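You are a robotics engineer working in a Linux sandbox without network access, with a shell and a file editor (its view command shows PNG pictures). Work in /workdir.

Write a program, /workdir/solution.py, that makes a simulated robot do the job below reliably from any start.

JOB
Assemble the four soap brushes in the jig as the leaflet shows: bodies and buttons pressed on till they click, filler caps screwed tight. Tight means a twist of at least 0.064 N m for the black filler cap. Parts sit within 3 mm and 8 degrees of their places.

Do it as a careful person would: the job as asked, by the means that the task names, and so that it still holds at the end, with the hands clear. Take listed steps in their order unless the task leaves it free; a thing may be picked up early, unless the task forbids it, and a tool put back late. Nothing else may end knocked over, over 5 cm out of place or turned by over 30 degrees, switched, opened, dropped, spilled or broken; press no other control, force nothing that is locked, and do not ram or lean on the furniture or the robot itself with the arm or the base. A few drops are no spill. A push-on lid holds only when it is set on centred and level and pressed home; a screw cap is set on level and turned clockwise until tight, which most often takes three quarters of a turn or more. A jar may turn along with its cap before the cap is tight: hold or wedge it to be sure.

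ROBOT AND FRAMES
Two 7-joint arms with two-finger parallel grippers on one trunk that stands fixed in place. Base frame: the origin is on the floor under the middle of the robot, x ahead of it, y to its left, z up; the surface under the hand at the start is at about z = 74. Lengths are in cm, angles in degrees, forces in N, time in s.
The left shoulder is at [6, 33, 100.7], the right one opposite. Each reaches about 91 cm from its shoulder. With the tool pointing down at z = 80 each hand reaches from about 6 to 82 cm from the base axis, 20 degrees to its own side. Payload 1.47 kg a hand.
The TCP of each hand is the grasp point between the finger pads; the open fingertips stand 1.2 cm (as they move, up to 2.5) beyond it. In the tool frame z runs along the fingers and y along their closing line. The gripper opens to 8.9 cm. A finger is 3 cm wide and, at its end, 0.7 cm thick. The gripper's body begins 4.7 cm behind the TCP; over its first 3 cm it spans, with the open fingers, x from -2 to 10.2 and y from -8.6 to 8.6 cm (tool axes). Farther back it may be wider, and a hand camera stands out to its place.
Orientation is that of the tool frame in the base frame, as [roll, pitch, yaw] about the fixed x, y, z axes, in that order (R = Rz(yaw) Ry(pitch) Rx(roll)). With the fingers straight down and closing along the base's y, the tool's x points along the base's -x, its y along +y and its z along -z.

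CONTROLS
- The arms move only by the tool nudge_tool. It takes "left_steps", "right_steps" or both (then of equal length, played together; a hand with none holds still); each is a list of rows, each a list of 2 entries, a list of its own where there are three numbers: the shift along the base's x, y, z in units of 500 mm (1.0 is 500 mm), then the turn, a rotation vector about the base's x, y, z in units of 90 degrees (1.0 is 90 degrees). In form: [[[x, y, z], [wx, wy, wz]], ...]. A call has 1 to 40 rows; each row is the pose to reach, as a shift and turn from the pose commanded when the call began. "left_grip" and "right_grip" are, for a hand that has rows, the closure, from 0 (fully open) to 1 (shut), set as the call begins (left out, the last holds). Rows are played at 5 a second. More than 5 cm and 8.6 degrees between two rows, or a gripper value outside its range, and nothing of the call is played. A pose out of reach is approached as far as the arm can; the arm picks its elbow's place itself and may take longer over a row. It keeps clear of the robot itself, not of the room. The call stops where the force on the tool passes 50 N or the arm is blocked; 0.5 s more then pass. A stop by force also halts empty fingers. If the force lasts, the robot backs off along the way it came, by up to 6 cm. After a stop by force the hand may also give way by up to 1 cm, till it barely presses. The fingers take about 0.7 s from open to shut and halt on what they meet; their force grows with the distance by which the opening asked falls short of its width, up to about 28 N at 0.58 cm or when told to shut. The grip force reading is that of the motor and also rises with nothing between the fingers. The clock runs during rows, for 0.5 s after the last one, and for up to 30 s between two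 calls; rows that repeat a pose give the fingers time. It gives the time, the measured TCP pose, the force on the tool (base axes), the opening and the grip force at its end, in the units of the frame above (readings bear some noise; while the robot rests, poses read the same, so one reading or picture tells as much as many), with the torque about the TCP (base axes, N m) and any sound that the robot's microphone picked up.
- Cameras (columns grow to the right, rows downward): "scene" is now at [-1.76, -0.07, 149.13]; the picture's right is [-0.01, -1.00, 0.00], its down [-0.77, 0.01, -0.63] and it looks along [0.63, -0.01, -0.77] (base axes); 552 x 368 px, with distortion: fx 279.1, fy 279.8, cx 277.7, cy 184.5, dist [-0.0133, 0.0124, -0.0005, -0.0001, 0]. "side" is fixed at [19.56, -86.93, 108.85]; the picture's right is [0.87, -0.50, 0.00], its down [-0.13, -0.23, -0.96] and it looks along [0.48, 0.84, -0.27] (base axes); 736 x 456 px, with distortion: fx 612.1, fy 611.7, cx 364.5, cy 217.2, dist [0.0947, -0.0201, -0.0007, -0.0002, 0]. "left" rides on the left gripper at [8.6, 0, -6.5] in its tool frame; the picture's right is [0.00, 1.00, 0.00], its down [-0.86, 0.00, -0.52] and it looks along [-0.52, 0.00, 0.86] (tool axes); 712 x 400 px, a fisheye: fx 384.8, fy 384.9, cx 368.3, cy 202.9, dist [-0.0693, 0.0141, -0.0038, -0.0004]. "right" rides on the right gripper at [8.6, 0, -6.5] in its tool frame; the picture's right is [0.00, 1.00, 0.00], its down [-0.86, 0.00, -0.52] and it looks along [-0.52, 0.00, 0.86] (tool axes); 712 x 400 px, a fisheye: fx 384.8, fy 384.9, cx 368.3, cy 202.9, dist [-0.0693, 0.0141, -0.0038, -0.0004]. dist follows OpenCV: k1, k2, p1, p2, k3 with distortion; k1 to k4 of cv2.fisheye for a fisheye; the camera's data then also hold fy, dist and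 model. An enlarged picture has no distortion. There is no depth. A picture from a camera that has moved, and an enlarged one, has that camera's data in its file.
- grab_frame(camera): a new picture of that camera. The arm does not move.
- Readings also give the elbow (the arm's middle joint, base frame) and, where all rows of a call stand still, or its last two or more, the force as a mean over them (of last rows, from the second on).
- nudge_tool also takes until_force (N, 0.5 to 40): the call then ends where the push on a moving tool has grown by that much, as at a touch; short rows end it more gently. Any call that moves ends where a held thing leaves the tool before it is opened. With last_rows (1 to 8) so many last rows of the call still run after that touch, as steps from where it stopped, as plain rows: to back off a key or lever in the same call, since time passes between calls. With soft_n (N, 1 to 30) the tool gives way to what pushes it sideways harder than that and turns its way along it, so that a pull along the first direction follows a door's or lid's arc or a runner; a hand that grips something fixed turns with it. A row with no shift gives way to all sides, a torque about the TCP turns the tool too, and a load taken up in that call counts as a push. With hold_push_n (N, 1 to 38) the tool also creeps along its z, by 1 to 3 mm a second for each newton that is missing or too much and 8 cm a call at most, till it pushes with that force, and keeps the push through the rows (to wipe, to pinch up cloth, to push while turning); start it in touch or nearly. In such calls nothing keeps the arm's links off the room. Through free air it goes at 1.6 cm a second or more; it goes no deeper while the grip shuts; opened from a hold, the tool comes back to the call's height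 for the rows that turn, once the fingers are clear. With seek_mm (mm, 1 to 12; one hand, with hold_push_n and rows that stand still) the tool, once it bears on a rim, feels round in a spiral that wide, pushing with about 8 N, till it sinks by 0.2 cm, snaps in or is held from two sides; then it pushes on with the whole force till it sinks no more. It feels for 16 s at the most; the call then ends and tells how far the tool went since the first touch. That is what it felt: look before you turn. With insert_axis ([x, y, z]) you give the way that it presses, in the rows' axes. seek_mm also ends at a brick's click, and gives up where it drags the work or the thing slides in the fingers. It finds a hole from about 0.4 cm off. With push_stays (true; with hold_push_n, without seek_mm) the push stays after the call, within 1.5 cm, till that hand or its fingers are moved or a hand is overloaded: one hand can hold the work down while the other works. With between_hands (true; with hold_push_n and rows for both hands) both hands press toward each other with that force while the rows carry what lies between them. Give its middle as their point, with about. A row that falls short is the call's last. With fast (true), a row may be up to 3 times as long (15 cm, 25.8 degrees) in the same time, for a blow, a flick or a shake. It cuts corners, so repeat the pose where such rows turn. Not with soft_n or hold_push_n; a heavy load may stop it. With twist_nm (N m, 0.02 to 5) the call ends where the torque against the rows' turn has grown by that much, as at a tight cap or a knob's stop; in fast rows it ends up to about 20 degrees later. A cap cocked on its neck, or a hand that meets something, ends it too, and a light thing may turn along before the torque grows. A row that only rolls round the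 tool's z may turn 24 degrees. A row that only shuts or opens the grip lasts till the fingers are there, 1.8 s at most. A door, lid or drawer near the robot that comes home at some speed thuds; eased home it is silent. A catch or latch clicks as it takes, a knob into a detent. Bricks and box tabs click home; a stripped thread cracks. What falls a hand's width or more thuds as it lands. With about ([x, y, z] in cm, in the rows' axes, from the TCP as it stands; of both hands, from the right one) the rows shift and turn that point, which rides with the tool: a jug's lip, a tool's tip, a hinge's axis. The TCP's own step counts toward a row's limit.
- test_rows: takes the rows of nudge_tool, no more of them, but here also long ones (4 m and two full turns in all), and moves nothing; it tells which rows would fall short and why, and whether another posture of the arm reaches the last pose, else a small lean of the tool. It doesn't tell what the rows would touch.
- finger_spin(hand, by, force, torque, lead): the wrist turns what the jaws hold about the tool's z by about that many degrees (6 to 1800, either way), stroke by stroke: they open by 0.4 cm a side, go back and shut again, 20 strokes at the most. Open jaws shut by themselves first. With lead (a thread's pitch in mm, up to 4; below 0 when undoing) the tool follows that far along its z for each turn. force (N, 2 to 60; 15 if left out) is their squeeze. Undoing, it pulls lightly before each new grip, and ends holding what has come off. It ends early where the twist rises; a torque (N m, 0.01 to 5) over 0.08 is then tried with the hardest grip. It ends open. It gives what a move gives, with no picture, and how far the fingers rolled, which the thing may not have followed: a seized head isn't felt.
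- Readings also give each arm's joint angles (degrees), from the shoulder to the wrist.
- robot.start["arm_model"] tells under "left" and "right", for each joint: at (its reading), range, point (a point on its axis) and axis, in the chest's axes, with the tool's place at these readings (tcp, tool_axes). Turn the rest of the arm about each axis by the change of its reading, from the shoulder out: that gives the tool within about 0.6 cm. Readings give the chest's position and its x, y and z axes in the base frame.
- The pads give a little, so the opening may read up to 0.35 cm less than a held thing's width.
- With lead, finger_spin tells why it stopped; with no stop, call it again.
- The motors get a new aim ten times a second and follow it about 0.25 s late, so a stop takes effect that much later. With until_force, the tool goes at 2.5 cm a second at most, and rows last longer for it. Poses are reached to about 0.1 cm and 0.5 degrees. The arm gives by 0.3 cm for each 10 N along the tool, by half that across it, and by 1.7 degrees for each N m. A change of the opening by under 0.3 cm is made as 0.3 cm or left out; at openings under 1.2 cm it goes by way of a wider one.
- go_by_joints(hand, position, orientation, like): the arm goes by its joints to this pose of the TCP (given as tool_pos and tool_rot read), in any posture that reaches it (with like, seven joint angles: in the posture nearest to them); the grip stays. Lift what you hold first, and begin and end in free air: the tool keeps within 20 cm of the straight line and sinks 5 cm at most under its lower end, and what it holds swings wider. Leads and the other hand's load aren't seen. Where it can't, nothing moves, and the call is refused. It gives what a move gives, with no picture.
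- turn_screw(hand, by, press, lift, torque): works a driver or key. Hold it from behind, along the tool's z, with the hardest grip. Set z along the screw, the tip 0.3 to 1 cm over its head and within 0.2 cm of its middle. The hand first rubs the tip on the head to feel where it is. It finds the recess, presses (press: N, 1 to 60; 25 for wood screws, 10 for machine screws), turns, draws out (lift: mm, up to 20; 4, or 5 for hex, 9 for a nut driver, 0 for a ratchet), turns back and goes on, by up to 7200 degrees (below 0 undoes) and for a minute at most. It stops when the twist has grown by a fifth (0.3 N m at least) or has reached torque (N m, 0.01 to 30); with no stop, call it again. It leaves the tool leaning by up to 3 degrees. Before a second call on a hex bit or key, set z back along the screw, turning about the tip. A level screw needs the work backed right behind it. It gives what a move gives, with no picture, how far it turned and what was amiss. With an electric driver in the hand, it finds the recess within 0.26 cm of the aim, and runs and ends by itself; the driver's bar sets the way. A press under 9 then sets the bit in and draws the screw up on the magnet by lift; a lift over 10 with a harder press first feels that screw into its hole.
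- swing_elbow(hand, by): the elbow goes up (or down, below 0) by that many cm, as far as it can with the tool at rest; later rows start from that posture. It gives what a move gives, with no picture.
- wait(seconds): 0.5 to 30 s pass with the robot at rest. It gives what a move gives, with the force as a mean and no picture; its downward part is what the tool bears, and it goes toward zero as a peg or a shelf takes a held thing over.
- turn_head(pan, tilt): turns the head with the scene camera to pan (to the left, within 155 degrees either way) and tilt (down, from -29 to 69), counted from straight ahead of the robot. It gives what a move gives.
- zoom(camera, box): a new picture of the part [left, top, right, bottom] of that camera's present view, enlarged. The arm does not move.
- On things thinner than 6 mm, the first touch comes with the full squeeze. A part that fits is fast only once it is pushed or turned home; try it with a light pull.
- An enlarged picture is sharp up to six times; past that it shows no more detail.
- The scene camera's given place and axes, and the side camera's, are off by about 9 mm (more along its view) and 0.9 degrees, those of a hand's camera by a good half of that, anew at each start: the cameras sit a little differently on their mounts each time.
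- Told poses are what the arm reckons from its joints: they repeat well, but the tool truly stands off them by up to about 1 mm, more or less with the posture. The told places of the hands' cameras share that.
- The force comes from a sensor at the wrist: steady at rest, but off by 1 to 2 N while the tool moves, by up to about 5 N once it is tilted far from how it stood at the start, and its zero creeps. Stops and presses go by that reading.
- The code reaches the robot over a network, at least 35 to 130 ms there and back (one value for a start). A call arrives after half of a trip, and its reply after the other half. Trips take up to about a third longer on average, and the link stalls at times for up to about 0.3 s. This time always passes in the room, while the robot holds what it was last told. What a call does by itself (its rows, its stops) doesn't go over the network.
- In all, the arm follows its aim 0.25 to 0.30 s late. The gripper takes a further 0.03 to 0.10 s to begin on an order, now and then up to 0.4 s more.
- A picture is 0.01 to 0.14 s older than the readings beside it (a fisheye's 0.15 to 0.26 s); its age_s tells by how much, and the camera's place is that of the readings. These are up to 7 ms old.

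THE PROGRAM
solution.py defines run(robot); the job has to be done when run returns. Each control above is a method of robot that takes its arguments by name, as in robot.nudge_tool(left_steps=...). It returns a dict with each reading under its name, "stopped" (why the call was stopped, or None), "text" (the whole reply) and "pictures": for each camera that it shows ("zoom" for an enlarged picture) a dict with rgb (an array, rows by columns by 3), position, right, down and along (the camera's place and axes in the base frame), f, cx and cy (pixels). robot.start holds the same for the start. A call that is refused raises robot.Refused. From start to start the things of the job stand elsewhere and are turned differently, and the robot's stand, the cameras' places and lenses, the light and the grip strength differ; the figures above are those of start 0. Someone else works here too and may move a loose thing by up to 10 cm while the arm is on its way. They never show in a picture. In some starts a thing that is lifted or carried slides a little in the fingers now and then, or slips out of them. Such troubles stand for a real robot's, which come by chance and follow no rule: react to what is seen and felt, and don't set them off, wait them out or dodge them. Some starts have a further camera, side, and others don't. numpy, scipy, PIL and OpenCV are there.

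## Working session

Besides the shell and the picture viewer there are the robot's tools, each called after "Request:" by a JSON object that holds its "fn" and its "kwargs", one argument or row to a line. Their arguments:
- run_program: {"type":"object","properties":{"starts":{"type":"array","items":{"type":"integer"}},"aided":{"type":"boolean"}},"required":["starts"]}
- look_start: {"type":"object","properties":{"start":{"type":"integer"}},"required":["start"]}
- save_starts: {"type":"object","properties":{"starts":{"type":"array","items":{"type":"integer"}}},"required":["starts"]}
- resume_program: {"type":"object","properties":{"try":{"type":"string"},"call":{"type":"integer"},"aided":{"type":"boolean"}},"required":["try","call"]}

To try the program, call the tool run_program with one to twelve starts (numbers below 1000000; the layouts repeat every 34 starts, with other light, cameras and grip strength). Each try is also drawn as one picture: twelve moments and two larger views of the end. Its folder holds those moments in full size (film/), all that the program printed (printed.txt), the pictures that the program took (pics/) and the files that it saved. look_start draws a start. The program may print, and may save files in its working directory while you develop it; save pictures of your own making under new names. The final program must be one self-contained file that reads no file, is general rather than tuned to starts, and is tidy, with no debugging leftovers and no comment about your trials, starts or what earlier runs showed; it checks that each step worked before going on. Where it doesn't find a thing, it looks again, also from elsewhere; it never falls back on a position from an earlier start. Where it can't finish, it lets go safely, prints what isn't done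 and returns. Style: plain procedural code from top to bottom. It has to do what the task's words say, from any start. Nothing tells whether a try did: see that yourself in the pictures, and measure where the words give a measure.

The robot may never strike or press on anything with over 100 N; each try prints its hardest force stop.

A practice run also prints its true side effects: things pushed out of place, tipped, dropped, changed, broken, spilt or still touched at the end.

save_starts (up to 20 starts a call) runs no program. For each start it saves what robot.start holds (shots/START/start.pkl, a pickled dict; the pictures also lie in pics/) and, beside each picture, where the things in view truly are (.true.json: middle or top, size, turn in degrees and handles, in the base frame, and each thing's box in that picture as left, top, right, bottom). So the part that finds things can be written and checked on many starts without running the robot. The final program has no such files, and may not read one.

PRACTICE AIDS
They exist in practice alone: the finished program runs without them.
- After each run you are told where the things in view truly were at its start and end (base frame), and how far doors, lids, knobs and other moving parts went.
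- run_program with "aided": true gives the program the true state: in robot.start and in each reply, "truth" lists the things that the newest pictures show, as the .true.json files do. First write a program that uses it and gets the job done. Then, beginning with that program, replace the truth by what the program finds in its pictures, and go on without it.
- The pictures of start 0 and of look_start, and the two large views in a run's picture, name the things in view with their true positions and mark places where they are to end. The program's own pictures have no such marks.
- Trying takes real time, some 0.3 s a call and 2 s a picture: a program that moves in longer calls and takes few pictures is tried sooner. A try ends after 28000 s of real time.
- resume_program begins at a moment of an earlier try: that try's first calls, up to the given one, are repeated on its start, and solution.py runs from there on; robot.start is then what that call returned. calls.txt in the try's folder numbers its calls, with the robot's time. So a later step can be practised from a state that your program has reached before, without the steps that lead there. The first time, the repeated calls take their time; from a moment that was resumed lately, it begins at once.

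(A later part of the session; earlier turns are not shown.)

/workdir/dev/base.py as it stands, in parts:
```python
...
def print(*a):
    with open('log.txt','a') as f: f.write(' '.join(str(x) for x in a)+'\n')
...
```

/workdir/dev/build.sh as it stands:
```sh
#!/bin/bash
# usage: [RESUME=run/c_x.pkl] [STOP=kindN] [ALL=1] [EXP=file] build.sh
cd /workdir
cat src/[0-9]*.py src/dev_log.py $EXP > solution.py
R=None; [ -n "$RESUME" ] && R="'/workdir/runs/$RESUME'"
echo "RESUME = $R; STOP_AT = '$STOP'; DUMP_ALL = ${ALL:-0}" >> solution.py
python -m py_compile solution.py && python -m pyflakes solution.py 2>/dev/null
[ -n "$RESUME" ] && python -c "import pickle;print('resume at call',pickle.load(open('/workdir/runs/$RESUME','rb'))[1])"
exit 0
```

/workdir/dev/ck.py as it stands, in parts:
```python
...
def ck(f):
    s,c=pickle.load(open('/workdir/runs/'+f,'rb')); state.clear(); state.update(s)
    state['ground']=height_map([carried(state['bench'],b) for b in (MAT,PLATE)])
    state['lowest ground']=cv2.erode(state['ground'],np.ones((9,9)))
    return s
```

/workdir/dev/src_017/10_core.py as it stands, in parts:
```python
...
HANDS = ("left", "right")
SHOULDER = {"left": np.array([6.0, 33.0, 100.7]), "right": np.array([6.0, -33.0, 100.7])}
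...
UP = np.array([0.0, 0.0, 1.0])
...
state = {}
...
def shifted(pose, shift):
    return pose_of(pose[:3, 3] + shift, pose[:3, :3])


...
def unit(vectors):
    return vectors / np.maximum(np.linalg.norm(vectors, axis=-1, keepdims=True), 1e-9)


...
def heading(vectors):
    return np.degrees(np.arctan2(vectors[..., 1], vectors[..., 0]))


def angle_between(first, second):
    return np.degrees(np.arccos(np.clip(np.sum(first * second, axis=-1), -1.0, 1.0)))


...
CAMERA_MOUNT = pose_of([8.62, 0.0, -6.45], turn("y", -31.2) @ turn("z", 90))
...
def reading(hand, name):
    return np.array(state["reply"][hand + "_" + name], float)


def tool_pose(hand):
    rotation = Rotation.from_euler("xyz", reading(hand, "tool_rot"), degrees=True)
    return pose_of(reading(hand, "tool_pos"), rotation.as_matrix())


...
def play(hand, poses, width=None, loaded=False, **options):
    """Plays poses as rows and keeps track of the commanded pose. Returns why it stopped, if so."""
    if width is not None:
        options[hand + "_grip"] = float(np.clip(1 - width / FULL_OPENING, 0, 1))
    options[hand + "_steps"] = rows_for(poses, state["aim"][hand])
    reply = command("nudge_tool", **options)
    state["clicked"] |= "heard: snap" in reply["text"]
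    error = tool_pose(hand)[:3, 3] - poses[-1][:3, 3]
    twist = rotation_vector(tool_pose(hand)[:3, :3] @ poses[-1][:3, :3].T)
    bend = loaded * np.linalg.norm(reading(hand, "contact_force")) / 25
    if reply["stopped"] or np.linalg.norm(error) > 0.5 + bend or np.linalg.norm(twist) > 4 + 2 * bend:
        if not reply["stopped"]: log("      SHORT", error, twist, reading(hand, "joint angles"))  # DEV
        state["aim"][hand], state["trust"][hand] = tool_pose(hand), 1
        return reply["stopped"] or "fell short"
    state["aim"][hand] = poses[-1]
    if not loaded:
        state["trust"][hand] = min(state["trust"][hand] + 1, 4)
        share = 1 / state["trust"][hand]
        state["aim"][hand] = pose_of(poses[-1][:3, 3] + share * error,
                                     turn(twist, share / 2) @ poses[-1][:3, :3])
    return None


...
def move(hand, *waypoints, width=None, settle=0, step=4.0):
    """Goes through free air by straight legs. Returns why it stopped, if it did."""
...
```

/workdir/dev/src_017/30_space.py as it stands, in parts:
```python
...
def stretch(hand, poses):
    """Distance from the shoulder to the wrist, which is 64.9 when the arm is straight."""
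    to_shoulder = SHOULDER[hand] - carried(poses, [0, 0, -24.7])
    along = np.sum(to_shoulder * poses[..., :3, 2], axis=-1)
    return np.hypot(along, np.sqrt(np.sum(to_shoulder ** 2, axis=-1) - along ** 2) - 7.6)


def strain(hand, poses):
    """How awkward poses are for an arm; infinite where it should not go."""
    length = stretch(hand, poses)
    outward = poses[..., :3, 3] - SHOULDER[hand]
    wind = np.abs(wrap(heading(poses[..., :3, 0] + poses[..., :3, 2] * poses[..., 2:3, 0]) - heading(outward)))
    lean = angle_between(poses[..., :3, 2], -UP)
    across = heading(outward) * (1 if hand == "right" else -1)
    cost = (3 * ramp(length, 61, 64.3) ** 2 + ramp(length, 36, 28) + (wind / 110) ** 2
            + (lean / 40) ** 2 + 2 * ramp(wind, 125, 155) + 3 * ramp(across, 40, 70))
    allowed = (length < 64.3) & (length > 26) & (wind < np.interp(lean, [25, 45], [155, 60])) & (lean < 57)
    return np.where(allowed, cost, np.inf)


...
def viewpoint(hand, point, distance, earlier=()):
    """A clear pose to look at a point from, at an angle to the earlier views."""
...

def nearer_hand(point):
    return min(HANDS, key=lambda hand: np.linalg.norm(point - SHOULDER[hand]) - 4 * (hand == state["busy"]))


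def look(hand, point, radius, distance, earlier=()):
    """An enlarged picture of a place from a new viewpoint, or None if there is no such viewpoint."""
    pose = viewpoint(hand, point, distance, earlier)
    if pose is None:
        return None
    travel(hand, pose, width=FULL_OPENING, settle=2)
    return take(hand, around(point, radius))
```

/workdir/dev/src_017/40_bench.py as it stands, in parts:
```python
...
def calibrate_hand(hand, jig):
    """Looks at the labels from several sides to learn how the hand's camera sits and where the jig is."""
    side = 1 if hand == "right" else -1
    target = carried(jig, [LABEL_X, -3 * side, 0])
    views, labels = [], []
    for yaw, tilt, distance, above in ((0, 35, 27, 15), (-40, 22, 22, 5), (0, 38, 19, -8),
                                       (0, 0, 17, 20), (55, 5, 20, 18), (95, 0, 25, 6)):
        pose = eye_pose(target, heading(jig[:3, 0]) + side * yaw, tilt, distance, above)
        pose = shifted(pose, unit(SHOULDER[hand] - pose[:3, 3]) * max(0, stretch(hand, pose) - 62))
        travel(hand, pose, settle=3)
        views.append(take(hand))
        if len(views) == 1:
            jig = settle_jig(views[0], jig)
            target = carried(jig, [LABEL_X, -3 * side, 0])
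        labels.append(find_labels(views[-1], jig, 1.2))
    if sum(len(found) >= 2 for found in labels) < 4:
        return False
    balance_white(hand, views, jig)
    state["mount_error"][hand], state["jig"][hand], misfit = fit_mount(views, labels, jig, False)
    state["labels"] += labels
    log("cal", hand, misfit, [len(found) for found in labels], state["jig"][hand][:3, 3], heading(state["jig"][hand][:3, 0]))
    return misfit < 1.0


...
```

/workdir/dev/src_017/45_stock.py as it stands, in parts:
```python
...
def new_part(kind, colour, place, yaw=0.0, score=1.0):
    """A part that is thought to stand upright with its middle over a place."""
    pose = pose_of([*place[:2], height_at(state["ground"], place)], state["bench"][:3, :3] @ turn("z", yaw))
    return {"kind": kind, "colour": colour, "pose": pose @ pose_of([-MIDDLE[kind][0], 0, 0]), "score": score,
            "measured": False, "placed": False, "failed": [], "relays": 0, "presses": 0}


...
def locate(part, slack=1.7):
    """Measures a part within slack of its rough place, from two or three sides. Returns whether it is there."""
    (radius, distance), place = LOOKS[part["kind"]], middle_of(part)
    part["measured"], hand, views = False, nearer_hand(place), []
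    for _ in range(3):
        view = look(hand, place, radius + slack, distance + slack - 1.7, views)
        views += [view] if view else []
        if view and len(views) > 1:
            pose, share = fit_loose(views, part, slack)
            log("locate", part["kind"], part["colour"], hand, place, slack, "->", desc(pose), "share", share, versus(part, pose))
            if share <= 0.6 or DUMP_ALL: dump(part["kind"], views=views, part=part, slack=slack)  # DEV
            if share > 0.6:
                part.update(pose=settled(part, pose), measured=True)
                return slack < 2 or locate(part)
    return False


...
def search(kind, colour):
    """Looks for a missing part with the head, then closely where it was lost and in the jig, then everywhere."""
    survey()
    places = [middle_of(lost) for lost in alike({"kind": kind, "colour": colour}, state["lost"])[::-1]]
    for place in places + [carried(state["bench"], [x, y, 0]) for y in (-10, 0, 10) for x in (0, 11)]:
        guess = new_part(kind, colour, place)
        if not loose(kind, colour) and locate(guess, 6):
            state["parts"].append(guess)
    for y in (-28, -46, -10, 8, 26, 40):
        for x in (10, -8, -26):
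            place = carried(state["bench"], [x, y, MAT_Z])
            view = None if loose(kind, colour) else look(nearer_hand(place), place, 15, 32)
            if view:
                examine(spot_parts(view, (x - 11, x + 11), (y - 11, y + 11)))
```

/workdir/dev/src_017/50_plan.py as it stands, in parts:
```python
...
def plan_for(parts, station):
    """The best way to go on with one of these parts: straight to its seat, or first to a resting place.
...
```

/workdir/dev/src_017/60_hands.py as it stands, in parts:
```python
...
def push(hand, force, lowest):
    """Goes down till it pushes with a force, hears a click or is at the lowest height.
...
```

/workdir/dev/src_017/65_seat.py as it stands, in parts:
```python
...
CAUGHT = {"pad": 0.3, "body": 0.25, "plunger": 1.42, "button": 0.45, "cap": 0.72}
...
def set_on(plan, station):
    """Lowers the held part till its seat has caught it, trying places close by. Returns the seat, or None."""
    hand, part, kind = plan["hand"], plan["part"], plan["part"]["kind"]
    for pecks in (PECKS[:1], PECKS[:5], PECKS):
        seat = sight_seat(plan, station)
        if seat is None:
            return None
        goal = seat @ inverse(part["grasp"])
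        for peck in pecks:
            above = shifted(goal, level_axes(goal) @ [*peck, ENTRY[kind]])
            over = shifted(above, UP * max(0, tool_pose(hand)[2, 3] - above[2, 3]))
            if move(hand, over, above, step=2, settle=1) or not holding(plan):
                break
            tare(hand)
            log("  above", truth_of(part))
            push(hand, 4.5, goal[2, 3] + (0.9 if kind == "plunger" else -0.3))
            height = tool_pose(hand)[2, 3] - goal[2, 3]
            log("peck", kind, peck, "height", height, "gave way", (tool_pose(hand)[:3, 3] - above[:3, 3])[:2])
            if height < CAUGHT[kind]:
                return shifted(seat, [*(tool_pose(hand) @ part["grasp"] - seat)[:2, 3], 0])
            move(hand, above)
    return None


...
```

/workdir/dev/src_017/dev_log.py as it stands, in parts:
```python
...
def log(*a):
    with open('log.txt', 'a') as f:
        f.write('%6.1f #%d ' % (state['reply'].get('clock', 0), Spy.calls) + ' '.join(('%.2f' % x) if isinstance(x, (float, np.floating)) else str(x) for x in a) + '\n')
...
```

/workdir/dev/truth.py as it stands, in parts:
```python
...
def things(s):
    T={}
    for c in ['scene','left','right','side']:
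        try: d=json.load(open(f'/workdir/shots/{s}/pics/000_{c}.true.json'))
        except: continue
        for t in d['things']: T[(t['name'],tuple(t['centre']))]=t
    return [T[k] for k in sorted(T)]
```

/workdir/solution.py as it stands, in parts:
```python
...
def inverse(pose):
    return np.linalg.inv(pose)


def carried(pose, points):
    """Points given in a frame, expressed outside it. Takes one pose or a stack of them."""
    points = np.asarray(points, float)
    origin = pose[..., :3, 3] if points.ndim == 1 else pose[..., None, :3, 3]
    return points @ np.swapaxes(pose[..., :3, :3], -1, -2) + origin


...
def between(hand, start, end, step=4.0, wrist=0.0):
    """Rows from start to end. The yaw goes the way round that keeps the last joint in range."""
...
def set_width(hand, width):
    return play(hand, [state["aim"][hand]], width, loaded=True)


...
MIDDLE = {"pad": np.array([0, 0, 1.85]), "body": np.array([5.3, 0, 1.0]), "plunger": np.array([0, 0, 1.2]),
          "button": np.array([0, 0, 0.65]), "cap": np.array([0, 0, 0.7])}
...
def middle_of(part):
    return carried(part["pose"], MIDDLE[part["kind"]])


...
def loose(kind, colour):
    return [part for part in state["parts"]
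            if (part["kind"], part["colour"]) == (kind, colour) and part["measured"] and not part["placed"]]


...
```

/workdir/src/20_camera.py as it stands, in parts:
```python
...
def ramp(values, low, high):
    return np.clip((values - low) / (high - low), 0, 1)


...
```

```bash
cd /workdir; python - <<'E'
def sub(p,a,b):
    s=open(p).read(); assert s.count(a)==1,(p,a,s.count(a)); open(p,'w').write(s.replace(a,b))
sub('src/10_core.py','''    bend = loaded * np.linalg.norm(reading(hand, "contact_force")) / 25
    if reply["stopped"] or np.linalg.norm(error) > 0.5 + bend or np.linalg.norm(twist) > 4 + 2 * bend:
''','''    short = "out of reach" in reply["text"] if loaded else np.linalg.norm(error) > 0.5 or np.linalg.norm(twist) > 4
    if reply["stopped"] or short:
''')
sub('src/30_space.py','''    cost = (3 * ramp(length, 61, 64.3) ** 2 + ramp(length, 36, 28) + (wind / 110) ** 2
            + (lean / 40) ** 2 + 2 * ramp(wind, 125, 155) + 3 * ramp(across, 40, 70))
    allowed = (length < 64.3) & (length > 26) &''','''    cost = (3 * ramp(length, 61, 64.3) ** 2 + ramp(length, 36, 26) + 3 * ramp(length, 26, 15) + (wind / 110) ** 2
            + (lean / 40) ** 2 + 2 * ramp(wind, 125, 155) + 3 * ramp(across, 40, 70))
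    allowed = (length < 64.3) & (length > 15.5) &''')
sub('src/30_space.py','''def nearer_hand(point):
    return min(HANDS, key=lambda hand: np.linalg.norm(point - SHOULDER[hand]) - 4 * (hand == state["busy"]))
''','''def looking_hand(point, distance):
    """The nearer of the hands that can look at a point; the busy one is favoured."""
    return min(HANDS, key=lambda hand: (viewpoint(hand, point, distance) is None,
                                        np.linalg.norm(point - SHOULDER[hand]) - 4 * (hand == state["busy"])))
''')
sub('src/45_stock.py','''    part["measured"], hand, views = False, nearer_hand(place), []
    for _ in range(3):
        view = look(hand, place, radius + slack, distance + slack - 1.7, views)
''','''    distance += slack - 1.7
    part["measured"], hand, views = False, looking_hand(place, distance), []
    for _ in range(3):
        view = look(hand, place, radius + slack, distance, views)
''')
sub('src/45_stock.py','look(nearer_hand(place), place, 15, 32)','look(looking_hand(place, 32), place, 15, 32)')
sub('src/40_bench.py','''    if sum(len(found) >= 2 for found in labels) < 4:
''','''    if min(sum(station in found for found in labels) for station in range(4)) < 2:
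''')
sub('src/65_seat.py','''            push(hand, 4.5, goal[2, 3] + (0.9 if kind == "plunger" else -0.3))
            height = tool_pose(hand)[2, 3] - goal[2, 3]
            log("peck", kind, peck, "height", height, "gave way", (tool_pose(hand)[:3, 3] - above[:3, 3])[:2])
            if height < CAUGHT[kind]:
                return shifted(seat, [*(tool_pose(hand) @ part["grasp"] - seat)[:2, 3], 0])
            move(hand, above)
''','''            for force in (4.5, 10) if kind == "plunger" else (4.5,):
                push(hand, force, goal[2, 3] + (0.9 if kind == "plunger" else -0.3))
                height = tool_pose(hand)[2, 3] - goal[2, 3]
                log("peck", kind, peck, "height", height, "gave way", (tool_pose(hand)[:3, 3] - above[:3, 3])[:2], force)
                if height < CAUGHT[kind]:
                    return shifted(seat, [*(tool_pose(hand) @ part["grasp"] - seat)[:2, 3], 0])
            move(hand, above)
''')
E
grep -n "loaded=True\|loaded" src/[0-9]*.py | cut -c1-170
cat > dev/x7.py <<'E'
exec(open('/workdir/dev/ck.py').read())
for r,s in (('017_start8/c_cap3.pkl',8),('017_start20/c_cap3.pkl',20)):
    ck(r); state['busy']=None
    for t in things(s):
        if 'cap' in t['name']:
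            p=np.array(t['centre']); 
            if p[0]>42: continue
            h=looking_hand(p,17); vs=[]
            for k in range(3):
                v=viewpoint(h,p,17,vs); 
                if v is None: print(s,p,h,None); break
                vs.append({'pose':v@CAMERA_MOUNT}); print(s,p,h,'tcp',v[:3,3],'lean %.0f'%angle_between(v[:3,2],-UP),'stretch %.1f strain %.1f'%(stretch(h,v),strain(h,v)),'sight',angle_between(unit(vs[-1]['pose'][:3,3]-p),UP).round(),heading(vs[-1]['pose'][:3,3]-p).round())
            part=new_part('cap','black',p); part['measured']=True; state['parts'].append(part)
            pl=plan_for([part],3); print('  plan',pl and (pl['hand'],pl['cost'],pl['direct'],stretch(pl['hand'],pl['pick'])))
E
python dev/x7.py
```

```text
src/10_core.py:117:def play(hand, poses, width=None, loaded=False, **options):
src/10_core.py:126:    short = "out of reach" in reply["text"] if loaded else np.linalg.norm(error) > 0.5 or np.linalg.norm(twist) > 4
src/10_core.py:132:    if not loaded:
src/10_core.py:206:    return play(hand, [state["aim"][hand]], width, loaded=True)
src/60_hands.py:118:        if play(hand, [shifted(state["aim"][hand], [*side, -down])], loaded=True):
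src/60_hands.py:124:    play(hand, [pose_of(tool_pose(hand)[:3, 3], state["aim"][hand][:3, :3])], loaded=True)
src/65_seat.py:173:    angle = swing_round(plan, angle, shift, loaded=True, **options)
8 [ 28.1 -13.6  74.7] right tcp [ 28.24 -13.48  82.79] lean 0 stretch 23.0 strain 1.9 sight 31.0 41.0
8 [ 28.1 -13.6  74.7] right tcp [ 28.26 -13.7   82.79] lean 0 stretch 22.9 strain 2.4 sight 31.0 -34.0
8 [ 28.1 -13.6  74.7] right tcp [ 28.02 -13.43  82.79] lean 0 stretch 22.9 strain 2.5 sight 31.0 116.0
  plan ('right', np.float64(4.943289846479889), True, np.float64(26.06576382119457))
8 [ 41.1 -12.6  74.7] right tcp [ 41.26 -12.51  82.79] lean 0 stretch 33.9 strain 0.2 sight 31.0 30.0
8 [ 41.1 -12.6  74.7] right tcp [ 41.05 -12.42  82.79] lean 0 stretch 33.7 strain 0.7 sight 31.0 105.0
8 [ 41.1 -12.6  74.7] right tcp [ 41.23 -12.73  82.79] lean 0 stretch 33.7 strain 0.7 sight 31.0 -45.0
  plan ('right', np.float64(3.212315539627033), True, np.float64(33.00577808866761))
```

```bash
cd /workdir; for f in runs/01[4-7]_*/log.txt; do awk -v f=$(basename $(dirname $f)) '/LOST/ {print f, $0; k=$4; n=0; on=1} on && /locate/ && $4==k {print "      ", $0; n++; if (n>=1) on=0}' $f; done | cut -c1-230; grep -c "GRIP FAILED" runs/017_*/log.txt | tr '\n' ' '; grep -h "NOT SEATED" runs/017_*/log.txt | wc -l
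```

```text
015_start0  396.4 #241 LOST body [43.51  0.27 83.49] stopped in row 5 (right hand): the held thing left the tool; the commanded pose is now the measured one 0.0
        411.8 #251 locate body green left [47.84  3.53 74.97] 1.70 -> [41.49  1.21 76.66] tilt 96.9 dir -44 yaw 46.1 share 0.20 | err [3.1  1.39 1.41] true tilt 0 yaw 44.0
015_start0  852.6 #614 LOST button [58.19  0.01 86.01] None 0.97
        868.1 #624 locate button orange left [52.37  8.15 74.62] 1.70 -> [52.58  8.03 75.62] tilt 174.5 dir -171 yaw -177.2 share 0.75 | err [ 0.01 -0.08  0.28] true tilt 180 yaw -124.0
015_start18  332.8 #189 LOST pad [52.07  4.49 82.81] stopped in row 11 (right hand): the held thing left the tool; the commanded pose is now the measured one 0.0
        348.7 #199 locate pad yellow left [52.08  4.48 77.92] 1.70 -> [54.41  4.53 78.57] tilt 89.1 dir 179 yaw -72.9 share 0.43 | err [-2.89 -6.65  1.18] true tilt 0 yaw 0.0
015_start20  793.7 #464 LOST plunger [52.76 -5.7  85.35] stopped in row 8 (right hand): the held thing left the tool; the commanded pose is now the measured one 0.0
        810.9 #474 locate plunger white right [52.74 -5.73 77.26] 1.70 -> [52.33 -5.77 77.03] tilt 93.3 dir 178 yaw 74.2 share -0.00 | err [-4.57 19.16  1.46] true tilt 90 yaw -165.0
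015_start5  414.7 #262 LOST body [63.22 42.91 84.67] stopped in row 4 (left hand): the held thing left the tool; the commanded pose is now the measured one 0.0
        428.7 #272 locate body pink left [57.99 43.73 75.86] 1.70 -> [63.33 44.98 75.01] tilt 0.3 dir -83 yaw 179.7 share 0.89 | err [-0.02  0.    0.11] true tilt 0 yaw -180.0
015_start5  791.0 #527 LOST button [60.57 -0.61 85.64] stopped in row 7 (left hand): the held thing left the tool; the commanded pose is now the measured one 0.0
        809.6 #537 locate button orange right [60.37 -0.47 76.71] 1.70 -> [58.75 -2.59 75.92] tilt 74.6 dir 92 yaw -2.9 share -0.71 | err [ 0.02 10.84  0.59] true tilt 0 yaw 124.0
015_start8  399.8 #177 LOST pad [47.04 14.46 82.83] stopped in row 18 (right hand): the held thing left the tool; the commanded pose is now the measured one 0.0
        416.3 #187 locate pad green left [47.04 14.45 77.93] 1.70 -> [49.2  14.95 75.74] tilt 52.1 dir 170 yaw 101.1 share -0.00 | err [3.99 4.33 0.24] true tilt 33 yaw 11.0
017_start0 1317.4 #929 LOST cap [ 54.9  -38.33  81.94] stopped in row 6 (right hand): the held thing left the tool; the commanded pose is now the measured one 0.0
       1333.4 #941 locate cap black right [ 54.97 -38.09  75.57] 1.70 -> [ 53.77 -36.94  76.21] tilt 105.6 dir -0 yaw -0.5 share -0.10 | err [-17.85 -33.14  -4.97] true tilt 0 yaw 131.0
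017_start12  500.5 #302 LOST body [65.42 31.48 85.34] stopped in row 4 (left hand): the held thing left the tool; the commanded pose is now the measured one 0.0
        517.0 #314 locate body blue left [70.23 33.66 75.85] 1.70 -> [65.28 33.66 74.99] tilt 0.8 dir -94 yaw 0.8 share 0.84 | err [-0.08  0.01  0.1 ] true tilt 0 yaw 1.0
runs/017_start0/log.txt:0 runs/017_start12/log.txt:0 runs/017_start15/log.txt:0 runs/017_start16/log.txt:0 runs/017_start18/log.txt:1 runs/017_start2/log.txt:0 runs/017_start20/log.txt:0 runs/017_start21/log.txt:0 runs/017_start3/log.txt:0 runs/017_start7/log.txt:0 runs/017_start8/log.txt:0 runs/017_start9/log.txt:0 1
```

```bash
cd /workdir; cat > dev/drops.py <<'E'

DROPS = {('pad', 2), ('body', 1), ('plunger', 1), ('plunger', 3), ('button', 0), ('button', 2), ('cap', 0), ('cap', 2)}
_carry, _fit2 = carry, fit_part
def fit_part(kind, station):
    state['station'] = station
    return _fit2(kind, station)
def carry(plan, goal):
    hand, part = plan['hand'], plan['part']; key = (part['kind'], state['station'])
    if key in DROPS and plan['direct'] and key not in state.setdefault('dropped', set()):
        state['dropped'].add(key)
        rng = np.random.default_rng(int(abs(tool_pose(hand)[0, 3]) * 1000))
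        way = between(hand, state['aim'][hand], goal, step=0.5)
        local = [carried(inverse(state['bench']) @ p @ part['grasp'], MIDDLE[part['kind']]) for p in way]
        over = [i for i, q in enumerate(local) if -5 < q[0] < 16 and abs(q[1]) < 14] or [len(way) - 1]
        i = over[rng.integers(len(over))]
        p = shifted(way[i], UP * (max(goal[2, 3], way[i][2, 3]) + 0.6 - way[i][2, 3]))
        if _carry(plan, p):
            log('DROP', part['kind'], local[i][:2], 'height', carried(inverse(state['bench']) @ p @ part['grasp'], [0, 0, 0])[2])
            set_width(hand, plan['width'] + 1.5); set_width(hand, plan['width'] + 1.5); set_width(hand, 0)
        return False
    return _carry(plan, goal)
_fa = find_again
def find_again(part, slack=None):
    _fa(part, slack)
    log('FOUND?', part['kind'], [(carried(inverse(state['bench']), middle_of(p)), round(float(angle_between(p['pose'][:3, 2], UP)))) for p in loose(part['kind'], part['colour'])])
E
STOP=body1 EXP=dev/drops.py dev/build.sh; tail -3 solution.py | cut -c1-150
```

```text
    _fa(part, slack)
    log('FOUND?', part['kind'], [(carried(inverse(state['bench']), middle_of(p)), round(float(angle_between(p['pose'][:3, 2], UP)))) for p in loose(pa
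RESUME = None; STOP_AT = 'body1'; DUMP_ALL = 0
```

Request:
{"fn": "run_program", "kwargs": {
  "starts": [16],
  "aided": true
}}

```text
start 16: the program ran to its end; ended at 597 s after 365 calls; force stops 0; side effects: none; picture: runs/019_start16/film.png
truly, at the start (base frame, cm): green bristle pad middle [71.2, -47.1, 76.2], turned -122.0 degrees; pump plunger middle [67.6, -27.3, 76.1], turned -87.0 degrees; blue bristle pad middle [82.6, -7.0, 75.3], turned 40.0 degrees; pump plunger middle [67.1, -38.1, 76.1], turned -168.0 degrees; pink bristle pad middle [79.3, -46.7, 75.9], turned 85.0 degrees; pump plunger middle [47.3, -38.4, 75.2], turned 60.0 degrees; yellow bristle pad middle [73.5, -30.8, 76.2], turned -90.0 degrees; pump plunger middle [57.3, -47.2, 76.1], turned -112.0 degrees; green brush body middle [66.4, 25.7, 76.3], turned -90.0 degrees; orange button middle [57.3, -27.1, 75.5], turned -10.0 degrees; black filler cap middle [43.5, -26.6, 74.7], turned -177.0 degrees; blue brush body middle [66.4, 13.7, 76.3], turned -90.0 degrees; orange button middle [58.3, -23.0, 75.5], turned -149.0 degrees; black filler cap middle [53.3, -23.4, 74.7], turned -180.0 degrees; pink brush body middle [60.6, 32.8, 76.3], turned -73.0 degrees; orange button middle [56.4, -36.8, 75.5], turned 89.0 degrees
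truly, at the end (base frame, cm): green bristle pad middle [61.2, 4.4, 77.4], turned -90.0 degrees; pump plunger middle [67.6, -27.3, 76.1], turned -87.0 degrees; blue bristle pad middle [61.1, -2.1, 77.4], turned 90.0 degrees; pump plunger middle [67.1, -38.1, 76.1], turned -168.0 degrees; pink bristle pad middle [61.2, -8.8, 77.4], turned -90.0 degrees; pump plunger middle [41.6, -37.0, 75.2], turned 60.0 degrees; yellow bristle pad middle [61.1, -15.3, 77.4], turned -90.0 degrees; pump plunger middle [57.3, -47.2, 76.1], turned -112.0 degrees; green brush body middle [66.5, 4.5, 79.6], turned -90.0 degrees; orange button middle [57.3, -27.1, 75.5], turned -10.0 degrees; black filler cap middle [43.5, -26.6, 74.7], turned -177.0 degrees; blue brush body middle [66.5, -2.1, 79.6], turned -90.0 degrees; orange button middle [58.3, -23.0, 75.5], turned -149.0 degrees; black filler cap middle [53.3, -23.4, 74.7], turned -180.0 degrees; pink brush body middle [60.6, 32.8, 76.3], turned -73.0 degrees; orange button middle [56.4, -36.8, 75.5], turned 89.0 degrees
```

```bash
cd /workdir; grep -cE "SHORT" runs/019_start16/log.txt; sed -n '/CHECKPOINT pad2/,$p' runs/019_start16/log.txt | grep -Ev "dump d|   mount|   push|swing" | cut -c1-190 | head -80
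```

```text
0
 314.5 #168 CHECKPOINT pad2 call 168 real 442 pics 63
 314.5 #168 PLAN pad 2 right cost 2.17 True [ 79.41 -46.61  76.45] tool 14.09 point [0.   0.   1.85] in tool [-0.9   0.    2.21]
 319.8 #170 hover pad right [ 78.92 -46.67  74.68] tilt 16.2 dir 3 yaw -4.7 moved [ 0.02 -0.03  0.  ] share 0.91 | err [-0.02  0.05  0.03] true tilt 17 yaw 175.0
 323.0 #172 down False [ 0.05 -0.01  0.02] [ 0.  -0.5  0.2]
 324.0 #173 shut 3.0 28.5 [-0.1 -0.3  0.2]
 329.0 #175 DROP pad [-3.5  -4.16] height 3.60
 332.0 #178 LOST pad [57.22 -9.58 83.97] None 0.0
 340.7 #185 survey [('pad', 2), ('body', 4), ('plunger', 8), ('button', 4), ('cap', 15)]
 350.6 #190 locate pad pink right [57.49 -9.58 77.97] 1.70 -> [59.04 -8.19 77.27] tilt 85.3 dir -176 yaw 72.8 share 0.08 | err [-3.25 -6.19 -0.03] true tilt 0 yaw -180.0
 361.2 #192 locate pad pink right [57.49 -9.58 77.97] 1.70 -> [55.45 -9.64 75.42] tilt 30.8 dir 3 yaw 90.3 share 0.27 | err [6.42 5.6  1.23] true tilt 0 yaw 56.0
 375.9 #196 locate pad pink right [ 49.73 -15.18  75.87] 1.70 -> [ 49.74 -15.19  73.99] tilt 0.6 dir 146 yaw 56.4 share 0.88 | err [ 0.02  0.02 -0.01] true tilt 0 yaw 56.0
 385.7 #200 locate plunger white right [ 41.97 -37.09  75.22] 1.70 -> [ 41.64 -36.99  74.07] tilt 0.1 dir 81 yaw -179.9 share 0.87 | err [0.04 0.01 0.07] true tilt 0 yaw 150.0
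 385.7 #200 FOUND? pad [(array([-11.29,  -9.72,  -0.25]), 0)]
 385.7 #200 PLAN pad 2 right cost 0.16 True [ 49.72 -15.18  75.87] tool 0.00 point [0.   0.   1.85] in tool [0.   0.   1.91]
 391.1 #202 hover pad right [ 49.74 -15.17  74.02] tilt 0.1 dir 58 yaw 56.4 moved [0.02 0.   0.  ] share 0.80 | err [0.04 0.03 0.02] true tilt 0 yaw 56.0
 394.2 #204 down False [-0.06 -0.03  0.03] [-0.1 -0.1 -0.1]
 395.2 #205 shut 3.0 28.1 [-0.2 -0.3 -0. ]
 399.1 #208 in hand [56.91 -8.78 79.06] tilt 1.8 dir 0 yaw 0.2 moved [-0.07 -0.02 -0.03] share 0.77 | err [-0.05  0.02 -0.04] true tilt 0 yaw 0.0
 400.7 #209   above | pad [61.1, -8.8, 78.7] tilt 2 yaw 0.0
 407.8 #218 peck pad (0, 0) height 0.02 gave way [0.07 0.  ] 4.50
 411.6 #222 seated? [60.91 -8.73 76.17] tilt 4.6 dir 4 yaw 0.5 off [-0.12 -0.02  0.03] share 0.81 | err [-0.08  0.08  0.07] true tilt 0 yaw 0.0
 411.6 #222 RESULT pad 2 True
 411.6 #222 CHECKPOINT pad3 call 222 real 576 pics 76
 411.6 #222 PLAN pad 3 right cost 0.05 True [ 73.47 -30.74  76.77] tool 0.00 point [0.   0.   1.85] in tool [0.   0.   1.91]
 415.4 #224 hover pad right [ 73.48 -30.74  74.92] tilt 0.1 dir 3 yaw 0.3 moved [ 0.01  0.   -0.  ] share 0.80 | err [-0.02  0.06  0.02] true tilt 0 yaw 0.0
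 418.5 #226 down False [ 0.01  0.04 -0.  ] [-0.2 -0.   0.1]
 419.5 #227 shut 3.0 28.3 [-0.3 -0.3  0.3]
 423.6 #230 in hand [ 56.96 -15.37  79.04] tilt 2.0 dir 0 yaw 0.2 moved [-0.05 -0.03 -0.08] share 0.76 | err [-0.09  0.03 -0.06] true tilt 0 yaw 0.0
 425.1 #231   above | pad [61.1, -15.3, 78.8] tilt 2 yaw 0.0
 432.4 #240 peck pad (0, 0) height -0.02 gave way [0.03 0.04] 4.50
 436.2 #244 seated? [ 60.91 -15.28  76.15] tilt 4.3 dir 4 yaw 0.7 off [-0.13 -0.02  0.03] share 0.83 | err [-0.09  0.03  0.04] true tilt 0 yaw 0.0
 436.2 #244 RESULT pad 3 True
 440.5 #248 survey [('pad', 0), ('body', 4), ('plunger', 11), ('button', 5), ('cap', 15)]
 440.5 #248 CHECKPOINT body0 call 248 real 623 pics 81
 440.5 #248 PLAN body 0 left cost 0.99 True [66.24 25.69 75.92] tool 0.00 point [0.  0.  1.2] in tool [0.   0.   1.89]
 445.6 #251 hover body left [60.97 25.7  74.9 ] tilt 0.1 dir 177 yaw 0.1 moved [ 0.02  0.02 -0.01] share 0.79 | err [-0.08  0.01  0.01] true tilt 0 yaw 0.0
 448.7 #253 down False [-0.02  0.02  0.02] [-0.  -0.  -0.2]
 449.7 #254 shut 3.4 28.6 [ 0.  -0.3 -0.1]
 453.6 #257 in hand [58.94  9.99 82.42] tilt 0.7 dir 6 yaw 0.3 moved [-0.02 -0.02 -0.01] share 0.73 | err [ 0.    0.02 -0.04] true tilt 0 yaw 0.0
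 453.6 #257 support [61.03  4.49 76.05] tilt 0.0 dir -39 yaw 0.2 moved [ 0.07  0.04 -0.  ] share 0.76 | err [ 0.03  0.09 -0.05] true tilt 0 yaw 0.0
 456.3 #258   above | body [66.4, 4.5, 81.1] tilt 1 yaw 0.0
 462.8 #266 peck body (0, 0) height 0.10 gave way [ 0.03 -0.02] 4.50
 472.1 #277 seated? [61.05  4.47 78.34] tilt 1.1 dir 13 yaw 0.3 off [-0.02  0.    0.03] share 0.85 | err [-0.07  0.   -0.07] true tilt 1 yaw 0.0
 482.9 #288 pressed left 22 [-4.3  0.4 21.4] height 0.02 False | body [66.6, 4.5, 79.7] tilt 0 yaw 0.0
 484.5 #291       HEARD heard: snap
 485.3 #291 pressed left 32 [-4.4  1.  27.7] height -0.09 True | body [66.5, 4.5, 79.6] tilt 0 yaw 0.0
 488.1 #293 RESULT body 0 True
 488.1 #293 CHECKPOINT body1 call 293 real 739 pics 84
 488.1 #293 PLAN body 1 left cost 0.64 True [66.27 13.68 75.92] tool 0.00 point [0.  0.  1.2] in tool [0.   0.   1.89]
 491.0 #295 hover body left [60.96 13.7  74.9 ] tilt 0.1 dir 170 yaw 0.2 moved [-0.01  0.03 -0.01] share 0.82 | err [-0.09  0.02  0.01] true tilt 0 yaw 0.0
 494.1 #297 down False [0.01 0.01 0.01] [-0.   0.2  0.5]
 495.6 #298 shut 3.4 27.7 [0.1 0.5 0.5]
 498.5 #300 DROP body [ 4.08 12.47] height 6.93
 501.5 #303 LOST body [59.71  7.05 86.14] None 0.0
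 509.7 #310 survey [('pad', 0), ('body', 3), ('plunger', 8), ('button', 5), ('cap', 14)]
 517.7 #315 locate body blue left [64.05 14.85 75.92] 1.70 -> [59.19 14.56 74.95] tilt 0.3 dir 79 yaw 2.1 share 0.82 | err [-0.06 -0.04  0.04] true tilt 0 yaw 2.0
 517.7 #315 FOUND? body [(array([ 3.62, 20.14, -0.2 ]), 0)]
 517.7 #315 PLAN body 1 left cost 8.69 False [64.49 14.76 75.92] tool 15.00 point [4.8 0.  1.2] in tool [-0.6   0.    2.36]
 526.5 #317 hover body left [59.2  14.6  74.93] tilt 0.2 dir 6 yaw 2.1 moved [0.01 0.03 0.01] share 0.79 | err [-0.05 -0.    0.01] true tilt 0 yaw 2.0
 529.7 #319 down False [ 0.01  0.01 -0.02] [-0.  -0.   0.2]
 530.7 #320 shut 2.72 27.9 [-0.6  0.2  0.9]
 531.9 #321 SET DOWN [38.76 11.89 74.06] tilt 0.2 dir 15 yaw -15.0 0.89
 549.8 #335 locate body blue left [43.88 10.53 75.06] 3 -> [38.76 11.87 74.13] tilt 0.7 dir 75 yaw -15.1 share 0.84 | err [-0.07 -0.    0.13] true tilt 0 yaw -15.0
 562.3 #339 locate body blue left [43.88 10.5  75.02] 1.70 -> [38.75 11.85 74.16] tilt 0.4 dir 92 yaw -15.0 share 0.86 | err [-0.09 -0.03  0.17] true tilt 0 yaw -15.0
 562.3 #339 FOUND? body [(array([-17.02,  15.97,  -1.1 ]), 0)]
 562.3 #339 PLAN body 1 left cost 0.40 True [43.86 10.48 75.02] tool 5.00 point [0.  0.  1.2] in tool [-0.    0.    1.88]
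 570.8 #341 hover body left [38.73 11.92 74.02] tilt 0.0 dir 16 yaw -15.0 moved [-0.02  0.06 -0.  ] share 0.85 | err [-0.1   0.03  0.01] true tilt 0 yaw -15.0
 574.0 #343 down False [ 0.01  0.01 -0.02] [ 0.1 -0.1 -0.3]
 575.2 #344 shut 3.4 27.8 [ 0.1 -0.1 -0.3]
 579.4 #347 in hand [58.92  3.4  82.34] tilt 0.6 dir -7 yaw 0.3 moved [ 0.   -0.02 -0.05] share 0.80 | err [-0.02  0.03 -0.12] true tilt 0 yaw 0.0
 579.4 #347 support [60.99 -2.07 76.05] tilt 0.0 dir -73 yaw 0.3 moved [ 0.02  0.08 -0.  ] share 0.80 | err [-0.01  0.03 -0.05] true tilt 0 yaw -180.0
 582.3 #348   above | body [66.4, -2.1, 81.1] tilt 1 yaw 0.0
 588.8 #356 peck body (0, 0) height 0.06 gave way [ 0.08 -0.07] 4.50
 592.0 #361       HEARD heard: snap
 596.6 #365 seated? [61.03 -2.14 78.19] tilt 0.4 dir 20 yaw 0.3 off [-0.03  0.   -0.06] share 0.85 | err [-0.11 -0.01 -0.05] true tilt 0 yaw 0.0
 596.6 #365 RESULT body 1 True
 596.6 #365 END real 915 pics 97
```

```bash
cd /workdir; EXP=dev/drops.py dev/build.sh; tail -1 solution.py; rm -rf dev/src_020; cp -r src dev/src_020; df -h /workdir | tail -1
```

```text
RESUME = None; STOP_AT = ''; DUMP_ALL = 0
/dev/vda        252G  6.4G   75G   8% /
```

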